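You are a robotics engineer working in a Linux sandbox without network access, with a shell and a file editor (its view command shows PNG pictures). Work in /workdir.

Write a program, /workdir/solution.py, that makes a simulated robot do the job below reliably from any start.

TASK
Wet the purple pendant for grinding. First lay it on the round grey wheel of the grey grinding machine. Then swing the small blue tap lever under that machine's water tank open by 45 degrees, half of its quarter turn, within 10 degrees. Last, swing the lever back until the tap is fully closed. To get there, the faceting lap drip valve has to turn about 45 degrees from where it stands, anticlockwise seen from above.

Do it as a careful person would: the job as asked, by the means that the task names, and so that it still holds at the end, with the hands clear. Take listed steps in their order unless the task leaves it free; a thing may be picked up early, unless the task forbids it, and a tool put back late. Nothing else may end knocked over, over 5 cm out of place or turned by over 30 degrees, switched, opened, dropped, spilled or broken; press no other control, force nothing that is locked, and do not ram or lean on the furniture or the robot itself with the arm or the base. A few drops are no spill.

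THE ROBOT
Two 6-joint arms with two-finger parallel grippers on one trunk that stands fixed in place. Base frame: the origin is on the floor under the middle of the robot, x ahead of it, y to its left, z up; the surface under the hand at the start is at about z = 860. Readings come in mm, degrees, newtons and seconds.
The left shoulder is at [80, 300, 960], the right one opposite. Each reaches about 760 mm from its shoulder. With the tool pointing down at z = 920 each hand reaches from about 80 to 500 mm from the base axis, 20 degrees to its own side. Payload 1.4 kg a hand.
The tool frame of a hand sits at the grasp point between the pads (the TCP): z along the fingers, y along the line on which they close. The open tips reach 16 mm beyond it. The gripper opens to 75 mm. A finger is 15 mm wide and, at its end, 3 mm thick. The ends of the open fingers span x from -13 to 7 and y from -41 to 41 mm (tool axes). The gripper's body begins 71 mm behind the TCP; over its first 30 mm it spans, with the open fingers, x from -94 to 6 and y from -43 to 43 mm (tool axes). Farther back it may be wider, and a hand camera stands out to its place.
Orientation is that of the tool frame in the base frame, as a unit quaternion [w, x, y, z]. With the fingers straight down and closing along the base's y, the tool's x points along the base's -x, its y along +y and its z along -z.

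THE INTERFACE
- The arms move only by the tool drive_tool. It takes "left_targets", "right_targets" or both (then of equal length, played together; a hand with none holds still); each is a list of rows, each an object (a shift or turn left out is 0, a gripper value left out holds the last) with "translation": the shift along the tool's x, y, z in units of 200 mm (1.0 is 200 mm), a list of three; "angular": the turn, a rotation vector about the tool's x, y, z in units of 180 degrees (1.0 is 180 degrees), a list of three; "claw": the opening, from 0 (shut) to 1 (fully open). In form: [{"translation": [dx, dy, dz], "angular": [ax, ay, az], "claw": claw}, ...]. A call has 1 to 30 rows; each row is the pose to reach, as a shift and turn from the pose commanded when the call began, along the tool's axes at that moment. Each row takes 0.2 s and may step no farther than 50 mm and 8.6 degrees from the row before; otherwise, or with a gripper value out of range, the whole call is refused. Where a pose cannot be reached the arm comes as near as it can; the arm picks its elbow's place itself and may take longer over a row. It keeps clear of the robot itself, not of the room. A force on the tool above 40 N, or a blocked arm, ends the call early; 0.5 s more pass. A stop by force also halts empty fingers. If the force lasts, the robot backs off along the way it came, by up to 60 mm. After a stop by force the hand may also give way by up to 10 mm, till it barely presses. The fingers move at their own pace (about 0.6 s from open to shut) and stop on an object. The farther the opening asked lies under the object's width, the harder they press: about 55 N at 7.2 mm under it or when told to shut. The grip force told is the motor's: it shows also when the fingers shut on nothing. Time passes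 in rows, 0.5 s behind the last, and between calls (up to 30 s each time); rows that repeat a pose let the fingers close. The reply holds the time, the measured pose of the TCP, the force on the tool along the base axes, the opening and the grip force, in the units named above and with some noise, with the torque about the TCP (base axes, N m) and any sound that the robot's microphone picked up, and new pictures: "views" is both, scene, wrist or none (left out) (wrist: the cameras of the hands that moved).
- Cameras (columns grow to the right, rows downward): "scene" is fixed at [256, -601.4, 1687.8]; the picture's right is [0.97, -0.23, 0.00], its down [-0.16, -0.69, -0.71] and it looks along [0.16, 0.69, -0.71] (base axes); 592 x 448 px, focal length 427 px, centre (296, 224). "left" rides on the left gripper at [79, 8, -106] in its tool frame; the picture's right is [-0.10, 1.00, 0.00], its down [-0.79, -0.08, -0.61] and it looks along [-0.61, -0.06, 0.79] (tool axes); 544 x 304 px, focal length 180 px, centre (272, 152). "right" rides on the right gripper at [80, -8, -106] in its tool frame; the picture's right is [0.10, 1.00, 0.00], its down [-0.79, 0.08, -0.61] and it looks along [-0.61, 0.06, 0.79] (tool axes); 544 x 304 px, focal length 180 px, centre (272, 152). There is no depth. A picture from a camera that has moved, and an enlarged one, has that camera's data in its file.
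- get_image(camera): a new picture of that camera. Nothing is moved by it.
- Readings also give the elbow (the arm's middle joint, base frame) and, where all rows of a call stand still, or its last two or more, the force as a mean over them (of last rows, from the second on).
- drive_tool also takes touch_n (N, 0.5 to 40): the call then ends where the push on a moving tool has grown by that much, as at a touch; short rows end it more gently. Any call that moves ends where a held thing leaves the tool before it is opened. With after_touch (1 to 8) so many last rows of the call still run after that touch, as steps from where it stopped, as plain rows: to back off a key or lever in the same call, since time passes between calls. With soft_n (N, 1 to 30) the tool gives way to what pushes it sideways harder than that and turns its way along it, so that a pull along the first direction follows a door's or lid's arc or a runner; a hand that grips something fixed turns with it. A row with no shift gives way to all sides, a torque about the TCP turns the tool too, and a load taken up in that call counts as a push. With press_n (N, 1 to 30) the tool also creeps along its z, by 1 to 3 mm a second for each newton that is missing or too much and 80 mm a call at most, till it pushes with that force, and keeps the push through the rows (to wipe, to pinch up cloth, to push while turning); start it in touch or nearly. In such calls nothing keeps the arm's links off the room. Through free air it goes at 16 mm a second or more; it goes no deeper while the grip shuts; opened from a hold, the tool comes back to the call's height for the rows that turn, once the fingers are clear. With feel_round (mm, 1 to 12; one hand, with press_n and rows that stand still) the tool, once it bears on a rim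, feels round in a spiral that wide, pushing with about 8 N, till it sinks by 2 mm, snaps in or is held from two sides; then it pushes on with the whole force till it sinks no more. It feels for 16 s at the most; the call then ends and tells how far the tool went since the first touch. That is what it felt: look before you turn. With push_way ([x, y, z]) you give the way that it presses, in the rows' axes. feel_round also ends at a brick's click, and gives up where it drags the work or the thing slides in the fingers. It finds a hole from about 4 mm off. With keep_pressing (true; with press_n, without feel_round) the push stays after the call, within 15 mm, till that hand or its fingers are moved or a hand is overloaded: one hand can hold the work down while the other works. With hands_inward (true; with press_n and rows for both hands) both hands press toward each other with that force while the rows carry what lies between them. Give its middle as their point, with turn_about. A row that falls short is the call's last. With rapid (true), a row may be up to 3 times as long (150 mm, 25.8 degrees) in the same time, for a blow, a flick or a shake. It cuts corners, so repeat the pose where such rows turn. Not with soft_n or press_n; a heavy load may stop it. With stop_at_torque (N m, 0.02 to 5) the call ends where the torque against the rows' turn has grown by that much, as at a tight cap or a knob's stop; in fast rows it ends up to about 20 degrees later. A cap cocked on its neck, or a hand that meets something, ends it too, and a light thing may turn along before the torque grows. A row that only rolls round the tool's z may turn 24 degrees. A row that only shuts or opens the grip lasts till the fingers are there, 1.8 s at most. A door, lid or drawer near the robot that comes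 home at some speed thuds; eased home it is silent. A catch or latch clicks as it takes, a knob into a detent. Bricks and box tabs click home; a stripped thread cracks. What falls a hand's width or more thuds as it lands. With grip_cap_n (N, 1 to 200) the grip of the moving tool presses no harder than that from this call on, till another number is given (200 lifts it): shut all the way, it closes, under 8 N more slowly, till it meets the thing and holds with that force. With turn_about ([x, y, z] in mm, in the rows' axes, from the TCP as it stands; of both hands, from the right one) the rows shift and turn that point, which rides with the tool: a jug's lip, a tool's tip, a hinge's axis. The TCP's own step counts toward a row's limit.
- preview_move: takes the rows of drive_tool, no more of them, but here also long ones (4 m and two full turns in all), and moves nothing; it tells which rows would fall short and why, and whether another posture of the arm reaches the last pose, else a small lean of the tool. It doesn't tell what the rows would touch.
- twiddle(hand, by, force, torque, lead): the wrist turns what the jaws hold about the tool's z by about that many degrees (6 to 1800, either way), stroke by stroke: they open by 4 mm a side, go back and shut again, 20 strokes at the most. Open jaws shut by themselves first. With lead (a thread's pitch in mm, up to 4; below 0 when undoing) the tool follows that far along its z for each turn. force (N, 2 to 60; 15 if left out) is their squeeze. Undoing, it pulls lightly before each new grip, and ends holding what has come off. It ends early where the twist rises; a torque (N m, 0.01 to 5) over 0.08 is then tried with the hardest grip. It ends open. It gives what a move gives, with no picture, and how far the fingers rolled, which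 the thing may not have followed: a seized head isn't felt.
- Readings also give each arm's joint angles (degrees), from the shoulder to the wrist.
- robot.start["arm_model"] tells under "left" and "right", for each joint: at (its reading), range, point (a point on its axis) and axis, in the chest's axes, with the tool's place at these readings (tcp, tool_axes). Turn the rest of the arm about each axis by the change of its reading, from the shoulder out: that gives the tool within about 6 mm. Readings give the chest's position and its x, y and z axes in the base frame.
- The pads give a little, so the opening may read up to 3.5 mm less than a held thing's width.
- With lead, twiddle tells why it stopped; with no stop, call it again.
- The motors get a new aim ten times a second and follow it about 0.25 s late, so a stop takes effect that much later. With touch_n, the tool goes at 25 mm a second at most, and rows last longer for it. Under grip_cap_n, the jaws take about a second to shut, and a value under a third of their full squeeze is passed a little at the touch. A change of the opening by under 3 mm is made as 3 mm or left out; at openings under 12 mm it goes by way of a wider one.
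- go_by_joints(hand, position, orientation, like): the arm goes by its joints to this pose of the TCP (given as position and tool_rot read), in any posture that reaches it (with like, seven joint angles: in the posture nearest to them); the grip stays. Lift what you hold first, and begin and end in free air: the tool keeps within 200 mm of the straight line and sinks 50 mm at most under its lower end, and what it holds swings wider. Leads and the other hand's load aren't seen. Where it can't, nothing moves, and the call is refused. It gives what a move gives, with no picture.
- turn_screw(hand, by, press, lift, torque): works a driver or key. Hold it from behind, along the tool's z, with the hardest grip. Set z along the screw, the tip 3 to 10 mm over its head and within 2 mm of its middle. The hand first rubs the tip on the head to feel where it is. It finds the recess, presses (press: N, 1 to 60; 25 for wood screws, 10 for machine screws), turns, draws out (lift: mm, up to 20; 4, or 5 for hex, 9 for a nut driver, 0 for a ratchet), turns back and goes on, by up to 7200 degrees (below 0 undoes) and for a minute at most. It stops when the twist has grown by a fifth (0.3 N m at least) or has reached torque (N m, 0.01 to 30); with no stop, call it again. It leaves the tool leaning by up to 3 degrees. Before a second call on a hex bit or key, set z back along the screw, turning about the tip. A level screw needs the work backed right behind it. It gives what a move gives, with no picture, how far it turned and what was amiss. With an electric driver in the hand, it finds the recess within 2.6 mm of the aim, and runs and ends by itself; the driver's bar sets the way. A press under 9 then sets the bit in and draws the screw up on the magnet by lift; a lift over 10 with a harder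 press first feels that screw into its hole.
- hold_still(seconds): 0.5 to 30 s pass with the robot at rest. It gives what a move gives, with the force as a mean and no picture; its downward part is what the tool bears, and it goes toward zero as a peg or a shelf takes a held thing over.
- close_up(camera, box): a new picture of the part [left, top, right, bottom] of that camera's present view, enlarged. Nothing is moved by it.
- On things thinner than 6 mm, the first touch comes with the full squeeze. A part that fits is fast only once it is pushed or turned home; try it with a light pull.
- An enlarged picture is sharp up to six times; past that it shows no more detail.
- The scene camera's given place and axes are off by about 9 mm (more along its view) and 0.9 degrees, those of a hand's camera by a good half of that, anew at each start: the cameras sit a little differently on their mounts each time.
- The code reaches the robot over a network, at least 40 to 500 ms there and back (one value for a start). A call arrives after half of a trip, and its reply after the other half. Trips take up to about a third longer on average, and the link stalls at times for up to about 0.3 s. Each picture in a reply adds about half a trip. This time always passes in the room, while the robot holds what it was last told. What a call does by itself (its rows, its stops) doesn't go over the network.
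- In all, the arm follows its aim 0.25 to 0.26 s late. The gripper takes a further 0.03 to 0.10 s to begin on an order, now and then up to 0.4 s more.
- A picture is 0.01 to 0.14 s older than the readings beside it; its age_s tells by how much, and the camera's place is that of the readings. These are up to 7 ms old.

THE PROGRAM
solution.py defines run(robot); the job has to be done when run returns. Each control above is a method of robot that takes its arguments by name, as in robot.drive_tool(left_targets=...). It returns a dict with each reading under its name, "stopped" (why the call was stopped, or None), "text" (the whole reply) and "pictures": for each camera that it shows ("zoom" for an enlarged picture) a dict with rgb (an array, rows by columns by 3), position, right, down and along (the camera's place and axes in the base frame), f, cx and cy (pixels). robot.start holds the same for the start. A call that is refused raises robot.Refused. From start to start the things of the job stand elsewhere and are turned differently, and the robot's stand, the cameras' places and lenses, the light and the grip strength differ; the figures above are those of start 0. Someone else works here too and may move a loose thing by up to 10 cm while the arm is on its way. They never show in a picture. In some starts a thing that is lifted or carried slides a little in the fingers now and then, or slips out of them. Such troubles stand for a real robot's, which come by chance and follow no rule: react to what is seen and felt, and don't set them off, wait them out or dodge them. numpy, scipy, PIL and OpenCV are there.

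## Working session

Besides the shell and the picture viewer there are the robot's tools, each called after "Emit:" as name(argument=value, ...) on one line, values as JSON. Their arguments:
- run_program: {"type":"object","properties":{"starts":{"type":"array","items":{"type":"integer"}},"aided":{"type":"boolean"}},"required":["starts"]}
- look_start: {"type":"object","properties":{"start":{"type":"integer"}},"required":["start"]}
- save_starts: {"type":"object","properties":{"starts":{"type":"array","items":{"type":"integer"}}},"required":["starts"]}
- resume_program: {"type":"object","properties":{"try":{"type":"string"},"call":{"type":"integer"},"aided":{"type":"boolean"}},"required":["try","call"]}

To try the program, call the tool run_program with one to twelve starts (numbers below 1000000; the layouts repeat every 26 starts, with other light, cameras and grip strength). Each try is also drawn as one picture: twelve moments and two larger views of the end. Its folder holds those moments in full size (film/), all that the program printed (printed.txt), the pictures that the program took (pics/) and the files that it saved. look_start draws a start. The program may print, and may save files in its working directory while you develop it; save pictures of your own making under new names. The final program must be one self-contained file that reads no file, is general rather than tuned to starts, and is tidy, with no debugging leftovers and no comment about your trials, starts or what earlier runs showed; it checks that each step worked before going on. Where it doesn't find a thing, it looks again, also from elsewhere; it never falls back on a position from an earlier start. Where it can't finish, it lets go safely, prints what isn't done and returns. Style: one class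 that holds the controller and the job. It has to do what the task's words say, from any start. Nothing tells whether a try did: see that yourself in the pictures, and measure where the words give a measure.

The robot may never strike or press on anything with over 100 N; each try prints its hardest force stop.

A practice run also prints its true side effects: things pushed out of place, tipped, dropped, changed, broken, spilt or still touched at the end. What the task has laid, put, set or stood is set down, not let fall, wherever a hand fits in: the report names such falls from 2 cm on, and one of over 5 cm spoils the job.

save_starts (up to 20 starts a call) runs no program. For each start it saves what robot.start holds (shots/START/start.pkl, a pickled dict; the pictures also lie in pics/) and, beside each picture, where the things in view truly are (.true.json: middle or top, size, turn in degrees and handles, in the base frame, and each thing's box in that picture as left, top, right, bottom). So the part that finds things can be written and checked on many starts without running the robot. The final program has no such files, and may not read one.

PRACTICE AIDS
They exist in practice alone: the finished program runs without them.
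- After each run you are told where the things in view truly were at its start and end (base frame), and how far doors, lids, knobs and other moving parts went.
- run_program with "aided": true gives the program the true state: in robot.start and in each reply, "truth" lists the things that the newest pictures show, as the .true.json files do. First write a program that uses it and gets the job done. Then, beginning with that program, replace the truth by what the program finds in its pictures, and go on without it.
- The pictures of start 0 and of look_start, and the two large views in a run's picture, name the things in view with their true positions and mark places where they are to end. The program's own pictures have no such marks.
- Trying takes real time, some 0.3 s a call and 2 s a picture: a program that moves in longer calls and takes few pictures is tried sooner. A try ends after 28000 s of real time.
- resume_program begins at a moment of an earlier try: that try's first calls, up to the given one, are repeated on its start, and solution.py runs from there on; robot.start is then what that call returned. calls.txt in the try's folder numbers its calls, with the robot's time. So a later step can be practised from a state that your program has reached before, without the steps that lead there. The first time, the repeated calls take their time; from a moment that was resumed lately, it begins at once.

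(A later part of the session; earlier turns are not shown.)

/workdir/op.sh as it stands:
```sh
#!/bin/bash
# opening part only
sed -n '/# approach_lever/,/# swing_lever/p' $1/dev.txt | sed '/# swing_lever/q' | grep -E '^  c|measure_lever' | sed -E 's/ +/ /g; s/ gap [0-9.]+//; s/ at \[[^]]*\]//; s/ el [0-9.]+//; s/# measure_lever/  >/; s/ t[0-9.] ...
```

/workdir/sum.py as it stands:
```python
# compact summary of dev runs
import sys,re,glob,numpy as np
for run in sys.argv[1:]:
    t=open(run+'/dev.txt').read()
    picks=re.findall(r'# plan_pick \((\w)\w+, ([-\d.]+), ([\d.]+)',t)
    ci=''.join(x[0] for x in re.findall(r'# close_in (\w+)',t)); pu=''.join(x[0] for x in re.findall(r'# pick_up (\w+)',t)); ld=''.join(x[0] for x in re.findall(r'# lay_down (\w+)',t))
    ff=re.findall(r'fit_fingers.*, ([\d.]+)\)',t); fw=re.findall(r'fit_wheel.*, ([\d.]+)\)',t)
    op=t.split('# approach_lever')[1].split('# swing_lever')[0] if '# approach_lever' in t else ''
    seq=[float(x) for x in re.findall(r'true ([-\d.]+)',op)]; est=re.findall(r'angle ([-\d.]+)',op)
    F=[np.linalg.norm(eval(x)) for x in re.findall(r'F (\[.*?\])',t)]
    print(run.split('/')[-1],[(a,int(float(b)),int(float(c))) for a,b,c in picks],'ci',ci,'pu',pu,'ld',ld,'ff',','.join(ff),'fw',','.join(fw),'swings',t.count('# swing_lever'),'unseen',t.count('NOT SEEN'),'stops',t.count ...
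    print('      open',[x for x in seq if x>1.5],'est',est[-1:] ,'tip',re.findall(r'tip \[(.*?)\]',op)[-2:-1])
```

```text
truly, parts that move: faceting lap wheel turns from 0 (shut) to 360 (open) degrees: 0 at the start, -0.7 to 0 on the way, -0.7 at the end; faceting lap drip valve turns from 0 (shut) to 90 (open) degrees: 0 at the start, 0 to 42.2 on the way, 0 at the end; faceting lap power switch turns from -28 (shut) to 28 (open) degrees: -28 at the start, -28 to -28 on the way, -28 at the end; bead drill power switch turns from -28 (shut) to 28 (open) degrees: -28 at the start, -28 to -28 on the way, -28 at the end; machine bench second drawer slides from 0 (shut) to 320 (open) mm: 0 at the start, 0 to 0 on the way, 0 at the end; bead drill chuck turns from 0 (shut) to 360 (open) degrees: 0 at the start, 0 to 0 on the way, 0 at the end; bead drill ram slides from 0 (shut) to 35 (open) mm: -0 at the start, -0 to -0 on the way, -0 at the end; bead drill lever turns from 0 (shut) to 60 (open) degrees: -0 at the start, -0 to -0 on the way, -0 at the end

start 113: the program ran to its end; ended at 128 s after 139 calls; force stops 0; side effects: none; picture: runs/015_start113/film.png
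truly, at the start (base frame, mm): dull pendant middle [336.0, 115.0, 867.0], turned -74.0 degrees; faceting lap wheel middle [660.0, 110.0, 947.0], turned to 0.0 degrees (shut 0.0, open 360.0); faceting lap drip valve middle [725.0, 185.0, 1045.0], turned to 0.0 degrees (shut 0.0, open 90.0); dull pendant middle [410.0, 351.0, 867.0], turned 90.0 degrees; dop stick middle [410.0, -115.0, 918.0], turned 90.0 degrees; bead drill power switch middle [488.0, -470.0, 926.0], turned to -28.0 degrees (shut -28.0, open 28.0); faceting lap power switch middle [478.0, 220.0, 946.0], turned to -28.0 degrees (shut -28.0, open 28.0); dull pendant middle [505.0, 351.0, 867.0], turned 90.0 degrees; dop stick middle [505.0, -115.0, 918.0], turned 90.0 degrees; dull pendant middle [505.0, 411.0, 867.0], turned 90.0 degrees; machine bench second drawer middle [457.0, 50.0, 755.0], slid to 0.0 (shut 0.0, open 320.0); coolant bottle middle [644.0, 355.0, 921.0], turned -90.0 degrees; drill bits tin middle [742.0, -355.0, 887.0], turned -78.0 degrees; coolant cap middle [644.0, 355.0, 978.0], turned -90.0 degrees; fine grit tin middle [742.0, 335.0, 887.0], turned -112.0 degrees
truly, at the end (base frame, mm): dull pendant middle [629.0, 123.0, 961.0], turned -42.0 degrees; faceting lap wheel middle [660.0, 110.0, 947.0], turned to -0.0 degrees (shut 0.0, open 360.0); faceting lap drip valve middle [725.0, 185.0, 1045.0], turned to 0.0 degrees (shut 0.0, open 90.0); faceting lap power switch middle [478.0, 220.0, 946.0], turned to -28.0 degrees (shut -28.0, open 28.0); dull pendant middle [410.0, 351.0, 867.0], turned 90.0 degrees; bead drill power switch middle [488.0, -470.0, 926.0], turned to -28.0 degrees (shut -28.0, open 28.0); dull pendant middle [505.0, 351.0, 867.0], turned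 90.0 degrees; dull pendant middle [505.0, 411.0, 867.0], turned 90.0 degrees; coolant cap middle [644.0, 355.0, 978.0], turned -90.0 degrees; coolant bottle middle [644.0, 355.0, 921.0], turned -90.0 degrees; bead drill ram middle [620.0, -550.0, 1055.0], slid to -0.0 (shut 0.0, open 35.0); bead drill chuck middle [620.0, -550.0, 998.0], turned to 0.0 degrees (shut 0.0, open 360.0); shell disc middle [410.0, -745.0, 863.0], turned 90.0 degrees; bead drill lever middle [584.0, -623.0, 1193.0], turned to -0.0 degrees (shut 0.0, open 60.0); shell disc middle [505.0, -745.0, 863.0], turned 90.0 degrees; dop stick middle [410.0, -115.0, 918.0], turned 90.0 degrees
truly, parts that move: faceting lap wheel turns from 0 (shut) to 360 (open) degrees: 0 at the start, 0 to 0 on the way, -0 at the end; faceting lap drip valve turns from 0 (shut) to 90 (open) degrees: 0 at the start, 0 to 43.7 on the way, 0 at the end; bead drill power switch turns from -28 (shut) to 28 (open) degrees: -28 at the start, -28 to -28 on the way, -28 at the end; faceting lap power switch turns from -28 (shut) to 28 (open) degrees: -28 at the start, -28 to -28 on the way, -28 at the end; machine bench second drawer slides from 0 (shut) to 320 (open) mm: 0 at the start, 0 to 0 on the way, 0 at the end; bead drill ram slides from 0 (shut) to 35 (open) mm: -0 at the start, -0 to -0 on the way, -0 at the end; bead drill lever turns from 0 (shut) to 60 (open) degrees: -0 at the start, -0 to -0 on the way, -0 at the end; bead drill chuck turns from 0 (shut) to 360 (open) degrees: 0 at the start, 0 to 0 on the way, 0 at the end

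start 115: the program ran to its end; ended at 190 s after 142 calls; force stops 0; side effects: none; picture: runs/015_start115/film.png
truly, at the start (base frame, mm): dull pendant middle [357.0, 211.0, 867.0], turned 4.0 degrees; faceting lap wheel middle [660.0, 110.0, 947.0], turned to 0.0 degrees (shut 0.0, open 360.0); faceting lap drip valve middle [725.0, 185.0, 1045.0], turned to 0.0 degrees (shut 0.0, open 90.0); dop stick middle [410.0, -115.0, 918.0], turned 90.0 degrees; bead drill power switch middle [488.0, -470.0, 926.0], turned to -28.0 degrees (shut -28.0, open 28.0); faceting lap power switch middle [478.0, 220.0, 946.0], turned to -28.0 degrees (shut -28.0, open 28.0); dop stick middle [505.0, -115.0, 918.0], turned 90.0 degrees; dull pendant middle [505.0, 406.0, 867.0], turned 90.0 degrees; machine bench second drawer middle [457.0, 50.0, 755.0], slid to 0.0 (shut 0.0, open 320.0); coolant bottle middle [644.0, 355.0, 921.0], turned -90.0 degrees; drill bits tin middle [742.0, -355.0, 887.0], turned -78.0 degrees; coolant cap middle [644.0, 355.0, 978.0], turned -90.0 degrees; fine grit tin middle [742.0, 335.0, 887.0], turned -112.0 degrees; drill oil bottle middle [840.0, -355.0, 921.0], turned -97.0 degrees
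truly, at the end (base frame, mm): dull pendant middle [628.0, 116.0, 961.0], turned 6.0 degrees; faceting lap wheel middle [660.0, 110.0, 947.0], turned to -0.0 degrees (shut 0.0, open 360.0); faceting lap drip valve middle [725.0, 185.0, 1045.0], turned to 0.0 degrees (shut 0.0, open 90.0); faceting lap power switch middle [478.0, 220.0, 946.0], turned to -28.0 degrees (shut -28.0, open 28.0); dull pendant middle [410.0, 406.0, 867.0], turned 90.0 degrees; bead drill power switch middle [488.0, -470.0, 926.0], turned to -28.0 degrees (shut -28.0, open 28.0); dull pendant middle [505.0, 406.0, 867.0], turned 90.0 degrees; dull pendant middle [505.0, 466.0, 867.0], turned 90.0 degrees; coolant cap middle [644.0, 355.0, 978.0], turned -90.0 degrees; coolant bottle middle [644.0, 355.0, 921.0], turned -90.0 degrees; bead drill ram middle [620.0, -550.0, 1055.0], slid to -0.0 (shut 0.0, open 35.0); bead drill chuck middle [620.0, -550.0, 998.0], turned to 0.0 degrees (shut 0.0, open 360.0); shell disc middle [410.0, -745.0, 863.0], turned 90.0 degrees; bead drill lever middle [584.0, -623.0, 1193.0], turned to -0.0 degrees (shut 0.0, open 60.0); machine bench second drawer middle [457.0, 50.0, 755.0], slid to 0.0 (shut 0.0, open 320.0); shell disc middle [505.0, -745.0, 863.0], turned 90.0 degrees
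truly, parts that move: faceting lap wheel turns from 0 (shut) to 360 (open) degrees: 0 at the start, 0 to 0 on the way, -0 at the end; faceting lap drip valve turns from 0 (shut) to 90 (open) degrees: 0 at the start, 0 to 48.6 on the way, 0 at the end; bead drill power switch turns from -28 (shut) to 28 (open) degrees: -28 at the start, -28 to -28 on the way, -28 at the end; faceting lap power switch turns from -28 (shut) to 28 (open) degrees: -28 at the start, -28 to -28 on the way, -28 at the end; machine bench second drawer slides from 0 (shut) to 320 (open) mm: 0 at the start, 0 to 0 on the way, 0 at the end; bead drill ram slides from 0 (shut) to 35 (open) mm: -0 at the start, -0 to -0 on the way, -0 at the end; bead drill chuck turns from 0 (shut) to 360 (open) degrees: 0 at the start, 0 to 0 on the way, 0 at the end; bead drill lever turns from 0 (shut) to 60 (open) degrees: -0 at the start, -0 to -0 on the way, -0 at the end
```

```bash
cd /workdir && cp core.py core_v2.py && cp job.py job_v2.py && python3 sum.py runs/015_*; ./op.sh runs/015_start103 | tail -n 9
```

```text
015_start100 [('l', -13, 45)] ci T pu T ld T ff 0.82 fw 0.99,1.00,0.93,1.00 swings 3 unseen 0 stops 0 Fmax 17
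      open [6.6, 11.6, 21.6, 34.4, 42.9, 43.2] est ['43.0'] tip ['  5.4 -14.3   0.8']
015_start101 [('l', -66, 45), ('l', -16, 45)] ci FT pu FT ld T ff 0.86 fw 1.00,1.00,0.86,1.00 swings 2 unseen 0 stops 0 Fmax 19
      open [12.9, 22.0, 29.2, 46.2, 46.3] est ['45.7'] tip ['  6.6 -15.    1. ']
015_start102 [('l', -30, 45)] ci T pu T ld T ff 0.82 fw 1.00,1.00,0.88,1.00 swings 2 unseen 0 stops 0 Fmax 19
      open [3.3, 8.2, 18.6, 36.0, 40.6, 43.0, 43.4] est ['42.7'] tip ['  6.7 -16.3   0.3']
015_start103 [('l', -2, 45)] ci T pu T ld T ff 0.62,0.59,0.61,0.60,0.66 fw 1.00,1.00,0.88,1.00 swings 4 unseen 0 stops 0 Fmax 22
      open [10.2, 17.0, 30.1, 51.8, 53.8] est ['53.7'] tip [' 10.2 -15.6  -0.7']
015_start104 [('l', -38, 45)] ci T pu T ld T ff 0.80,0.81 fw 0.89,1.00,0.87,1.00 swings 2 unseen 0 stops 0 Fmax 20
      open [9.9, 17.6, 30.4, 39.7, 46.4, 47.0] est ['47.0'] tip ['  7.3 -14.9  -0.2']
015_start106 [('l', -64, 45)] ci T pu T ld T ff 0.71,0.73,0.86 fw 0.96,1.00,0.91,1.00 swings 2 unseen 0 stops 0 Fmax 20
      open [2.6, 8.4, 18.2, 32.1, 44.8, 45.3] est ['44.4'] tip ['  7.3 -16.1   0.8']
015_start107 [('l', 0, 45), ('l', -26, 45)] ci TT pu TT ld FT ff 0.88 fw 1.00,1.00,0.81,0.62,1.00,0.76,1.00 swings 2 unseen 0 stops 0 Fmax 21
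      open [5.1, 13.4, 27.9, 45.8, 46.0] est ['45.3'] tip ['  7.3 -15.4   1.9']
015_start108 [('l', 6, 45)] ci T pu T ld T ff 0.83 fw 1.00,1.00,0.94,1.00 swings 2 unseen 0 stops 0 Fmax 20
      open [5.7, 13.4, 25.2, 35.2, 38.4, 41.3, 41.3] est ['41.2'] tip ['  6.7 -16.8   0.9']
015_start109 [('l', -74, 45), ('r', 17, 51)] ci TT pu TT ld FT ff 0.69,0.78,0.86,0.88 fw 1.00,1.00,0.82,0.14,1.00,0.77,1.00 swings 2 unseen 0 stops 0 Fmax 21
      open [9.2, 26.9, 38.9, 40.9, 41.3] est ['41.1'] tip ['  6.7 -16.7   1.2']
015_start111 [('l', -24, 45)] ci T pu T ld T ff 0.79,0.81 fw 1.00,0.97,0.88,1.00 swings 2 unseen 0 stops 0 Fmax 19
      open [10.2, 15.5, 24.4, 38.2, 42.1, 42.2] est ['43.2'] tip ['  4.7 -14.3  -0.3']
015_start113 [('l', -51, 45)] ci T pu T ld T ff 0.92 fw 0.98,1.00,0.89,1.00 swings 3 unseen 0 stops 0 Fmax 19
      open [6.2, 13.3, 23.1, 38.6, 43.6, 43.7] est ['44.3'] tip ['  4.7 -13.    1.3']
015_start115 [('l', -18, 45), ('l', -15, 45)] ci FT pu FT ld T ff 0.81 fw 1.00,1.00,0.89,1.00 swings 2 unseen 0 stops 0 Fmax 21
      open [6.2, 10.6, 18.8, 32.2, 48.6, 48.6] est ['48.1'] tip ['  7.4 -14.8   2.2']
 c71 [-0.9 6.8 0. ] F [-10.2 -6.0 -1.3]   > 1.3 true 0.5 tip [-5.5 -15. -0.2]
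 c73 [-0.5 5.8 -0.1] F [-10.4 -7.8 0.1]   > 1.5 true 0.5 tip [-5.5 -15. -0.2]
 c75 [0.8 3. -0.1] F [-12.1 -8.2 -0.2]   > 1.5 true 0.6 tip [-5.5 -15. -0.2]
 c77 [0.4 4. 0.1] F [-11.0 -8.2 -0.1]   > 2.0 true 1.3 tip [-5.3 -15. -0.2]
 c79 [2.1 0.2 -0. ] F [-9.3 -8.5 1.9]   > 10.5 true 10.2 tip [-3. -15.6 -0.3]
 c81 [0.3 4.2 0.2] F [-11.2 -9.3 1.1]   > 17.4 true 17.0 tip [-1.3 -15.8 -0.3]
 c83 [-1.5 8.1 0. ] F [-11.8 -10.1 1.1]   > 30.2 true 30.1 tip [2.1 -15.6 -0.3]
 c85 [-2.1 7.8 -0. ] F [-9.8 -8.4 -0.2]   > 51.7 true 51.8 tip [10.2 -15.6 -0.7]
 c90 [-9. 11.1 0.7] err [0.4 -0.8 -1.5] F [5.8 0.5 0.7]   > 53.7 true 53.8 tip [-34.9 -0. 1. ]
```

```bash
cd /workdir && ls && wc -l core.py job.py && cat core.py
```

```text
a.png
an1.py
an2.py
an3.py
an4.py
b.png
core.py
core_v1.py
core_v2.py
dbg.py
dev.py
ex.py
geo.py
hook1.py
hook2.py
job.py
job_v1.py
job_v2.py
kin.py
lev.sh
levfit.py
m0.png
m1.png
m2.png
m3.png
m4.png
mk.sh
mont.py
op.sh
ov.py
pics
runs
shots
showfit.py
showlog.py
solution.py
start0
sum.py
t1.py
t10.py
t2.py
t3.py
t4.py
t5.py
t6.py
t7.py
t8.py
t9.py
tab.py
tr.sh
  364 core.py
  638 job.py
 1002 total
"""Wet the purple pendant: lay it on the lap's wheel, open the drip tap half way, close it again.

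The scene camera gives the rough layout. Everything that has to be exact is steered by the hand's camera, which is
first calibrated on the fingers: the outlines of pendant, wheel and lever give their poses relative to the fingertips.
Lengths are in mm, angles in degrees.
"""
import itertools

import cv2
import numpy as np
from scipy.ndimage import map_coordinates
from scipy.spatial.transform import Rotation

UP = np.array([0.0, 0.0, 1.0])
SIDE = {"left": 1, "right": -1}
MOST_ROWS = 30

# Heights.
BENCH_Z = 860.0
DECK_Z = BENCH_Z + 70
WHEEL_Z = BENCH_Z + 94
STICK_Z = BENCH_Z + 116
TRAVEL_Z = BENCH_Z + 160

# The machine, in its own frame: origin on the wheel's axis, x towards its back, y to the left.
WHEEL_RADIUS = 84.5
PAN_RADIUS = 108.0
LEVER_AT = np.array([65.0, 75.0, BENCH_Z + 185])
LID_AT = np.array([110.0, 105.0, BENCH_Z + 286])
LEVER_SIZE = np.array([9.85, 40.0, 19.6])
# Upright blocks with rounded corners: middle x, y, half sizes x, y, corner radius, bottom, top.
DECK = (-30, 0, 170, 140, 0, BENCH_Z, DECK_Z)
MACHINE_BLOCKS = (
    DECK,
    (0, 0, 0, 0, PAN_RADIUS, DECK_Z, WHEEL_Z + 2),          # splash pan
    (-180, 110, 15, 10, 0, DECK_Z, DECK_Z + 32),        # power switch
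    (-172, -95, 15, 33, 0, DECK_Z, DECK_Z + 22),        # display
    (110, 105, 0, 0, 33, DECK_Z, LID_AT[2]),            # tank and its post
    (55, 62, 0, 0, 35, WHEEL_Z + 53, LEVER_AT[2] + 10),  # pipe and lever
)

PENDANT_RADIUS = 22.0
PENDANT_HALF_HEIGHT = 7.0

# Hue from, hue to, least saturation, least brightness as a share of that of the whole patch.
PURPLE = (250, 335, 0.3, 0.0)
BLUE = (212, 246, 0.33, 0.42)
RED = (345, 370, 0.55, 0.0)

# The hand, in its tool frame.
TIP = np.array([7.0, 0.0, 16.0])  # corner of the fingertips on the camera's side
FINGER_EDGE = np.array([[8.0, 18.5, -40], [6.8, 7.6, -11.4], [7, 2.7, 16], [7, 0, 16], [-4.5, 0, 16], [-30.6, 0.9, -12]])
END_FACE = np.array([1.25, 0.0, 16.0])  # middle of the shut fingers' end
FULL_GAP = 75.0
SIDE_STIFFNESS = 0.19  # N/mm, of the stretched arm against a push from the side
USUAL_LAGS = np.array([0.15, 0.7, 0.35, 0.3, 0.2, 0.2])  # of the joints behind their commands, by friction

PICK_TILT = 45.0     # of the fingers from straight down; any flatter and the camera nears the bench
PICK_GAP = 64.0
LAY_RADIUS = 34.0    # from the wheel's axis: just clear of its nut
PUSH_RADIUS = 13.5   # from the lever's pivot
LOOK_AT_TAP = (-36.0, -3.0, 3.0)  # place of the fingertips from the pivot, clear of the lever at any angle
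OPEN_ANGLE = 45.0

LAY, OPEN, CLOSE = "lay the pendant on the wheel", "open the tap by 45 degrees", "close the tap"


def rotation(vector):
    return Rotation.from_rotvec(vector, degrees=True).as_matrix()


def rotation_vector(matrix):
    return Rotation.from_matrix(matrix).as_rotvec(degrees=True)


def yawed(angle):
    return rotation(UP * angle)


def heading(vector):
    return np.degrees(np.arctan2(vector[1], vector[0]))


def wrapped(angle, period=360.0):
    return (angle + period / 2) % period - period / 2


def levelled(normal):
    """The smallest rotation that takes the vertical to this normal."""
    return rotation(np.degrees(np.cross(UP, normal)) / np.sinc(np.arccos(np.clip(normal[2], -1, 1)) / np.pi))


def attitude(azimuth, tilt, roll=0.0):
    """Tool axes for fingers that lean from straight down towards the azimuth; roll 90 puts the camera on the left."""
    return yawed(azimuth) @ rotation([0, -tilt, 0]) @ np.diag([-1.0, 1.0, -1.0]) @ yawed(roll)


def arm_chain(start, hand):
    """The turning joints of an arm and its tool, in the base frame."""
    model, chest = start["arm_model"][hand], np.array(start["chest position"])
    used = [k for k, (low, high) in enumerate(model["range"]) if high > low]
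    chain = {key: np.array(model[key], float)[used] for key in ("at", "range", "point", "axis")}
    return {**chain, "point": chain["point"] + chest, "tcp": model["tcp"] + chest,
            "axis": chain["axis"] / np.linalg.norm(chain["axis"], axis=1)[:, None],
            "tool": Rotation.from_matrix(np.transpose(model["tool_axes"])).as_matrix()}


def forward(chain, angles):
    """Place and axes of the tool at these joint angles, and its Jacobian (a row a joint, turns at 200 mm)."""
    turn, shift, pivots, spins = np.eye(3), np.zeros(3), [], []
    steps = rotation(chain["axis"] * (angles - chain["at"])[:, None])
    for point, axis, step in zip(chain["point"], chain["axis"], steps):
        pivots.append(turn @ point + shift)
        spins.append(turn @ axis)
        shift, turn = shift + turn @ (point - step @ point), turn @ step
    tool = turn @ chain["tcp"] + shift
    return tool, turn @ chain["tool"], np.hstack([np.cross(spins, tool - pivots), 200 * np.array(spins)])


def inverse(chain, position, axes, angles, margins=(0, 0)):
    """Joint angles near the given ones that come closest to this pose, and whether they reach it."""
    for _ in range(40):
        tool, turn, jacobian = forward(chain, angles)
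        error = np.append(position - tool, 200 * np.radians(rotation_vector(axes @ turn.T)))
        if np.linalg.norm(error) < 0.02:
            break
        step = np.degrees(np.linalg.solve(jacobian @ jacobian.T + 30 * np.eye(6), jacobian @ error))
        angles = np.clip(angles + step * min(1, 25 / np.abs(step).max()),
                         chain["range"][:, 0] + margins[0], chain["range"][:, 1] - margins[1])
    return angles, np.linalg.norm(error) < 1


def ring(radius, count, z=0.0):
    angles = np.arange(count) * 2 * np.pi / count
    return np.column_stack([radius * np.cos(angles), radius * np.sin(angles), np.full(count, z)])


def grid(*axes):
    return np.array(list(itertools.product(*axes)), float)


def rounded_box(size, radius):
    rays = grid(*[(0, 0.5, 1)] * 3)
    rays = rays[rays.max(1) == 1]
    corner = size / 2 - radius + radius * rays / np.linalg.norm(rays, axis=1)[:, None]
    return np.vstack([corner * signs for signs in grid(*[(1, -1)] * 3)])


def hand_envelope(gap):
    """Points on the fingers, the gripper's body and the camera with its stalk."""
    parts = [grid(np.linspace(back, 8, 5), np.array([-1, 1]) * (gap / 2 + thickness), [z])
             for z, back, thickness in ((16, -5, 3), (0, -18, 6), (-12, -30, 8), (-30, -45, 15), (-45, -62, 21),
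                                        (-58, -78, 27), (-71, -94, 27))]
    parts.append(grid(np.linspace(-94, 6, 6), np.linspace(-43, 43, 5), (-85, -100)))
    parts += [ring(35, 10, z) + [-43, 0, 0] for z in range(-120, -241, -30)]
    parts.append(grid(np.linspace(0, 70, 6), (-12, 12), (-120,)))
    parts.append(grid((76, 100), (-19, 0, 19), (-106, -130)))
    return np.vstack(parts)


def block_distance(points, block):
    x, y, half_x, half_y, radius, bottom, top = block
    over = np.abs(points[:, :2] - [x, y]) - [half_x, half_y]
    flat = np.linalg.norm(np.maximum(over, 0), axis=1) + np.minimum(over.max(1), 0) - radius
    tall = np.maximum(points[:, 2] - top, bottom - points[:, 2])
    return np.hypot(np.maximum(flat, 0), np.maximum(tall, 0)) + np.minimum(np.maximum(flat, tall), 0)


PENDANT_SHAPE = np.vstack([ring(15, 8, -PENDANT_HALF_HEIGHT), ring(PENDANT_RADIUS, 8, -0.7), ring(13, 8, PENDANT_HALF_HEIGHT)])
LEVER_SHAPE = rounded_box(LEVER_SIZE, 2.95)


def camera_axes(picture):
    return np.column_stack([picture["right"], picture["down"], picture["along"]])


def depth_of(picture, points):
    return (points - picture["position"]) @ picture["along"]


def project(picture, points):
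    local = (points - picture["position"]) @ camera_axes(picture)
    return picture["f"] * local[..., :2] / np.maximum(local[..., 2:], 1.0) + [picture["cx"], picture["cy"]]


def ray_through(picture, pixel):
    """The line of sight, scaled to one unit of depth."""
    return camera_axes(picture) @ np.append((pixel - np.array([picture["cx"], picture["cy"]])) / picture["f"], 1.0)


def at_height(picture, pixel, z):
    ray = ray_through(picture, pixel)
    return picture["position"] + ray * (z - picture["position"][2]) / min(ray[2], -1e-3)


def sample(plane, pixels):
    return map_coordinates(plane, [pixels[..., 1] - 0.5, pixels[..., 0] - 0.5], order=1, mode="nearest")


def log_brightness(picture, blur=1.0):
    return np.log(cv2.GaussianBlur(picture["rgb"].astype(np.float32).mean(2), (0, 0), blur) + 10)


def blobs(picture, colour, least_area=6, blur=0.7):
    """Patches of a colour as (area, middle pixel, mask), the largest first."""
    smooth = cv2.GaussianBlur(picture["rgb"].astype(np.float32), (0, 0), blur)
    hue, saturation, value = cv2.split(cv2.cvtColor((smooth + 4 / blur) / 255, cv2.COLOR_RGB2HSV))
    mask = ((hue - colour[0]) % 360 < colour[1] - colour[0]) & (saturation > colour[2])
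    count, labels, stats, middles = cv2.connectedComponentsWithStats(mask.astype(np.uint8))
    order = sorted(range(1, count), key=lambda k: -stats[k, 4])[:40]
    return [(stats[k, 4], middles[k] + 0.5, (labels == k) & (value > colour[3] * np.median(value[labels == k])))
            for k in order if stats[k, 4] >= least_area]


def solid_masks(picture, colour, scale):
    """Masks that may show a solid of this colour, at so many pixels a mm: whole, or cut in pieces by the fingers."""
    patches = blobs(picture, colour, 4 * scale ** 2, 1.3)[:4]
    masks = [mask for area, _, mask in patches[:2] if area > 40 * scale ** 2]
    pieces = [mask for _, middle, mask in patches if np.linalg.norm(middle - patches[0][1]) < 30 * scale]
    return masks + [np.any(pieces, axis=0)] if masks and len(pieces) > 1 else masks


def nearest_sides(pixels, corners):
    """For each pixel the nearest side of the corners' convex hull: its two ends, its normal and the distance out."""
    first = cv2.convexHull(corners.astype(np.float32), returnPoints=False)[:, 0]
    second = np.roll(first, -1)
    sides = corners[second] - corners[first]
    normals = sides[:, ::-1] * [1, -1] / (np.linalg.norm(sides, axis=1)[:, None] + 1e-9)
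    distances = pixels @ normals.T - (normals * corners[first]).sum(1)
    k = distances.argmax(1)
    return first[k], second[k], normals[k], distances.max(1)


def convex_outline(picture, mask):
    """Exact edge pixels of a mask, without the dents that things in front of it leave and the picture's border."""
    contours = cv2.findContours(mask.astype(np.uint8), cv2.RETR_EXTERNAL, cv2.CHAIN_APPROX_NONE)[0]
    pixels = np.vstack(contours)[:, 0] + 0.5
    _, _, normals, distances = nearest_sides(pixels, pixels)
    keep = (distances > -2) & (pixels > 3).all(1) & (pixels < np.array(mask.shape[::-1]) - 3).all(1)
    pixels, normals = pixels[keep], normals[keep]
    steps = np.arange(-3.5, 3.6, 0.5)
    probes = pixels[:, None] + steps[:, None] * normals[:, None]
    change = sum(np.diff(sample(picture["rgb"][..., k].astype(float), probes)) ** 2 for k in range(3)) ** 2 + 1e-9
    return pixels + normals * (change @ (steps[1:] - 0.25) / change.sum(1))[:, None]


def refine_pose(picture, match, centre, turn, spread, scales):
    """Robust Gauss-Newton fit of a pose to edge pixels, held to its start by the spread (3 shifts, 3 turns).

    match(centre, turn, scale) pairs model points with the pixels seen for them and the edge's normals there.
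    Returns the pose and the remaining distance of each pair in pixels.
    """
    total, stiffness = np.zeros(6), np.asarray(spread, float) ** -2
    for scale in scales:
        points, seen, normals = match(centre, turn, scale)
        pixels = project(picture, points)
        misses = ((seen - pixels) * normals).sum(1)
        slopes = ((project(picture, points[:, None] + np.eye(3) * 0.01) - pixels[:, None]) * normals[:, None]).sum(2) * 100
        jacobian = np.hstack([slopes, np.radians(np.cross(points - centre, slopes))])
        weighted = jacobian.T * (1 + (misses / scale) ** 2) ** -2 * 150 / (len(misses) + 20) / scale
        step = np.linalg.solve(weighted @ jacobian + np.diag(stiffness), weighted @ misses - stiffness * total)
        total += step
        centre, turn = centre + step[:3], rotation(step[3:]) @ turn
    return centre, turn, misses


def fit_solid(picture, mask, shape, depth, turns, spread):
    """Pose of a convex solid from its outline, tried from several turns; also the share of its outline that fits."""
    seen = convex_outline(picture, mask)
    if len(seen) < 30:
        return None

    def match(centre, turn, _):
        points = centre + shape @ turn.T
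        corners = project(picture, points)
        first, second, normals, _ = nearest_sides(seen, corners)
        sides = corners[second] - corners[first]
        share = np.clip(((seen - corners[first]) * sides).sum(1) / ((sides ** 2).sum(1) + 1e-9), 0, 1)[:, None]
        return points[first] * (1 - share) + points[second] * share, seen, normals

    start = picture["position"] + depth * ray_through(picture, (seen.min(0) + seen.max(0)) / 2)
    scales = np.maximum(np.geomspace(6 * picture["f"] / depth, 0.5, 24), 1.5)
    fits = []
    for turn in turns:
        centre, turn, misses = refine_pose(picture, match, start, turn, spread, scales)
        hull = cv2.convexHull(project(picture, centre + shape @ turn.T).astype(np.float32))
        fits.append((centre, turn, 1.1 * np.sum(1 / (1 + (misses / 1.5) ** 4)) / cv2.arcLength(hull, True)))
    return max(fits, key=lambda fit: fit[2])


def fit_edges(picture, points, tangents, centre, turn, shifts, spread):
    """Pose of a thing from edges that are brighter on their left in the picture; also the share of them found.

    The shifts are tried first, then the best of them is refined.
    """
    brightness = log_brightness(picture)

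    def placed(centre, turn):
        world = centre + points @ turn.T
        pixels = project(picture, world)
        along = project(picture, world + tangents @ turn.T * 0.1) - pixels
        return world, pixels, along[:, ::-1] * [1, -1] / np.linalg.norm(along, axis=1)[:, None]

    def match(centre, turn, scale):
        world, pixels, normals = placed(centre, turn)
        steps = np.linspace(-2, 2, 25) * (scale + 1)
        probes = pixels[:, None] + steps[:, None] * normals[:, None]
        rises = np.diff(np.exp(sample(brightness, probes)))
        near = np.abs(np.arange(24) - rises.argmax(1)[:, None]) <= 4
        weights = np.maximum(rises, 0) ** 2 * near + 1e-9
        seen = pixels + normals * (weights @ (steps[1:] + steps[:-1]) / 2 / weights.sum(1))[:, None]
        found = sample(brightness, seen + 2.5 * normals) - sample(brightness, seen - 2.5 * normals) > 0.12
        found &= (pixels > 3).all(1) & (pixels < np.array(brightness.shape[::-1]) - 3).all(1)
        return world[found], seen[found], normals[found]

    world, _, normals = placed(centre, turn)
    tried = project(picture, world[::2] + shifts[:, None])
    contrast = sample(brightness, tried + 5 * normals[::2]) - sample(brightness, tried - 5 * normals[::2])
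    centre = centre + shifts[np.clip(contrast, -0.2, 0.4).mean(1).argmax()]
    centre, turn, misses = refine_pose(picture, match, centre, turn, spread, (6, 5, 4, 3, 3, 2, 2, 1.5, 1.5, 1.5))
    return centre, turn, np.sum(np.abs(misses) < 1.5) / len(points)


def fit_wheel(picture, guess, reach, spread):
    """Middle and axes of the wheel's top, which is lighter than the pan round it, within reach of the guess."""
    steps = np.linspace(-reach, reach, 21)
    shifts = grid(steps, steps, steps[1::3]) @ camera_axes(picture).T
    points = ring(WHEEL_RADIUS, 160)
    tangents = np.cross(UP, points) / WHEEL_RADIUS
    turns = [rotation(np.multiply(picture["right"], lean * spread[3])) for lean in (0, -0.6, 0.6)]
    return max((fit_edges(picture, points, tangents, guess, turn, shifts, spread) for turn in turns),
               key=lambda fit: fit[2])


def fit_fingers(picture, position, axes, gap):
    """Where the open fingers, which are darker than what lies behind them, appear to be."""
    points, tangents = [], []
    for side in (1, -1):
        edge = (FINGER_EDGE + [0, gap / 2, 0]) * [1, side, 1]
        for start, end, count in zip(edge, edge[1:], (14, 18, 3, 5, 14)):
            points += list(start + np.linspace(0.2, 0.8, count)[:, None] * (end - start))
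            tangents += [side * (start - end) / np.linalg.norm(end - start)] * count
    steps = np.arange(-12, 12.1, 1.0)
    shifts = grid(steps, steps, np.arange(-20, 21, 2.5)) @ camera_axes(picture).T
    return fit_edges(picture, np.array(points), np.array(tangents), position, axes, shifts, (20, 20, 20, 0.3, 0.3, 0.3))


def spot_machine(picture):
    """Rough place of the wheel and yaw of the machine: a blue lever with a light disc in a dark ring beside it."""
    brightness = log_brightness(picture, 0.7)
    best = (0.15, None)
    for area, pixel, _ in blobs(picture, BLUE):
        lever = at_height(picture, pixel, LEVER_AT[2])
        if not 100 < area * (depth_of(picture, lever) / picture["f"]) ** 2 < 1500 or np.hypot(*lever[:2]) > 1200:
            continue
        for yaw, stretch in grid(range(0, 360, 3), (0.88, 0.94, 1.0, 1.06, 1.12)):
            wheel = np.append((lever - stretch * yawed(yaw) @ LEVER_AT)[:2], WHEEL_Z)
            disc, pan = (sample(brightness, project(picture, wheel + ring(r, 36))) for r in (74, 96))
            lid = sample(brightness, project(picture, lever + yawed(yaw) @ (LID_AT - LEVER_AT) + ring(15, 6)))
            score = np.clip(disc - pan, -0.3, 0.5).mean() - 0.3 * np.abs(disc - np.median(disc)).mean()
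            score -= 0.15 * (np.median(lid) > np.median(disc))
            if score > best[0]:
                best = (score, (wheel, yaw))
    return best[1]
```

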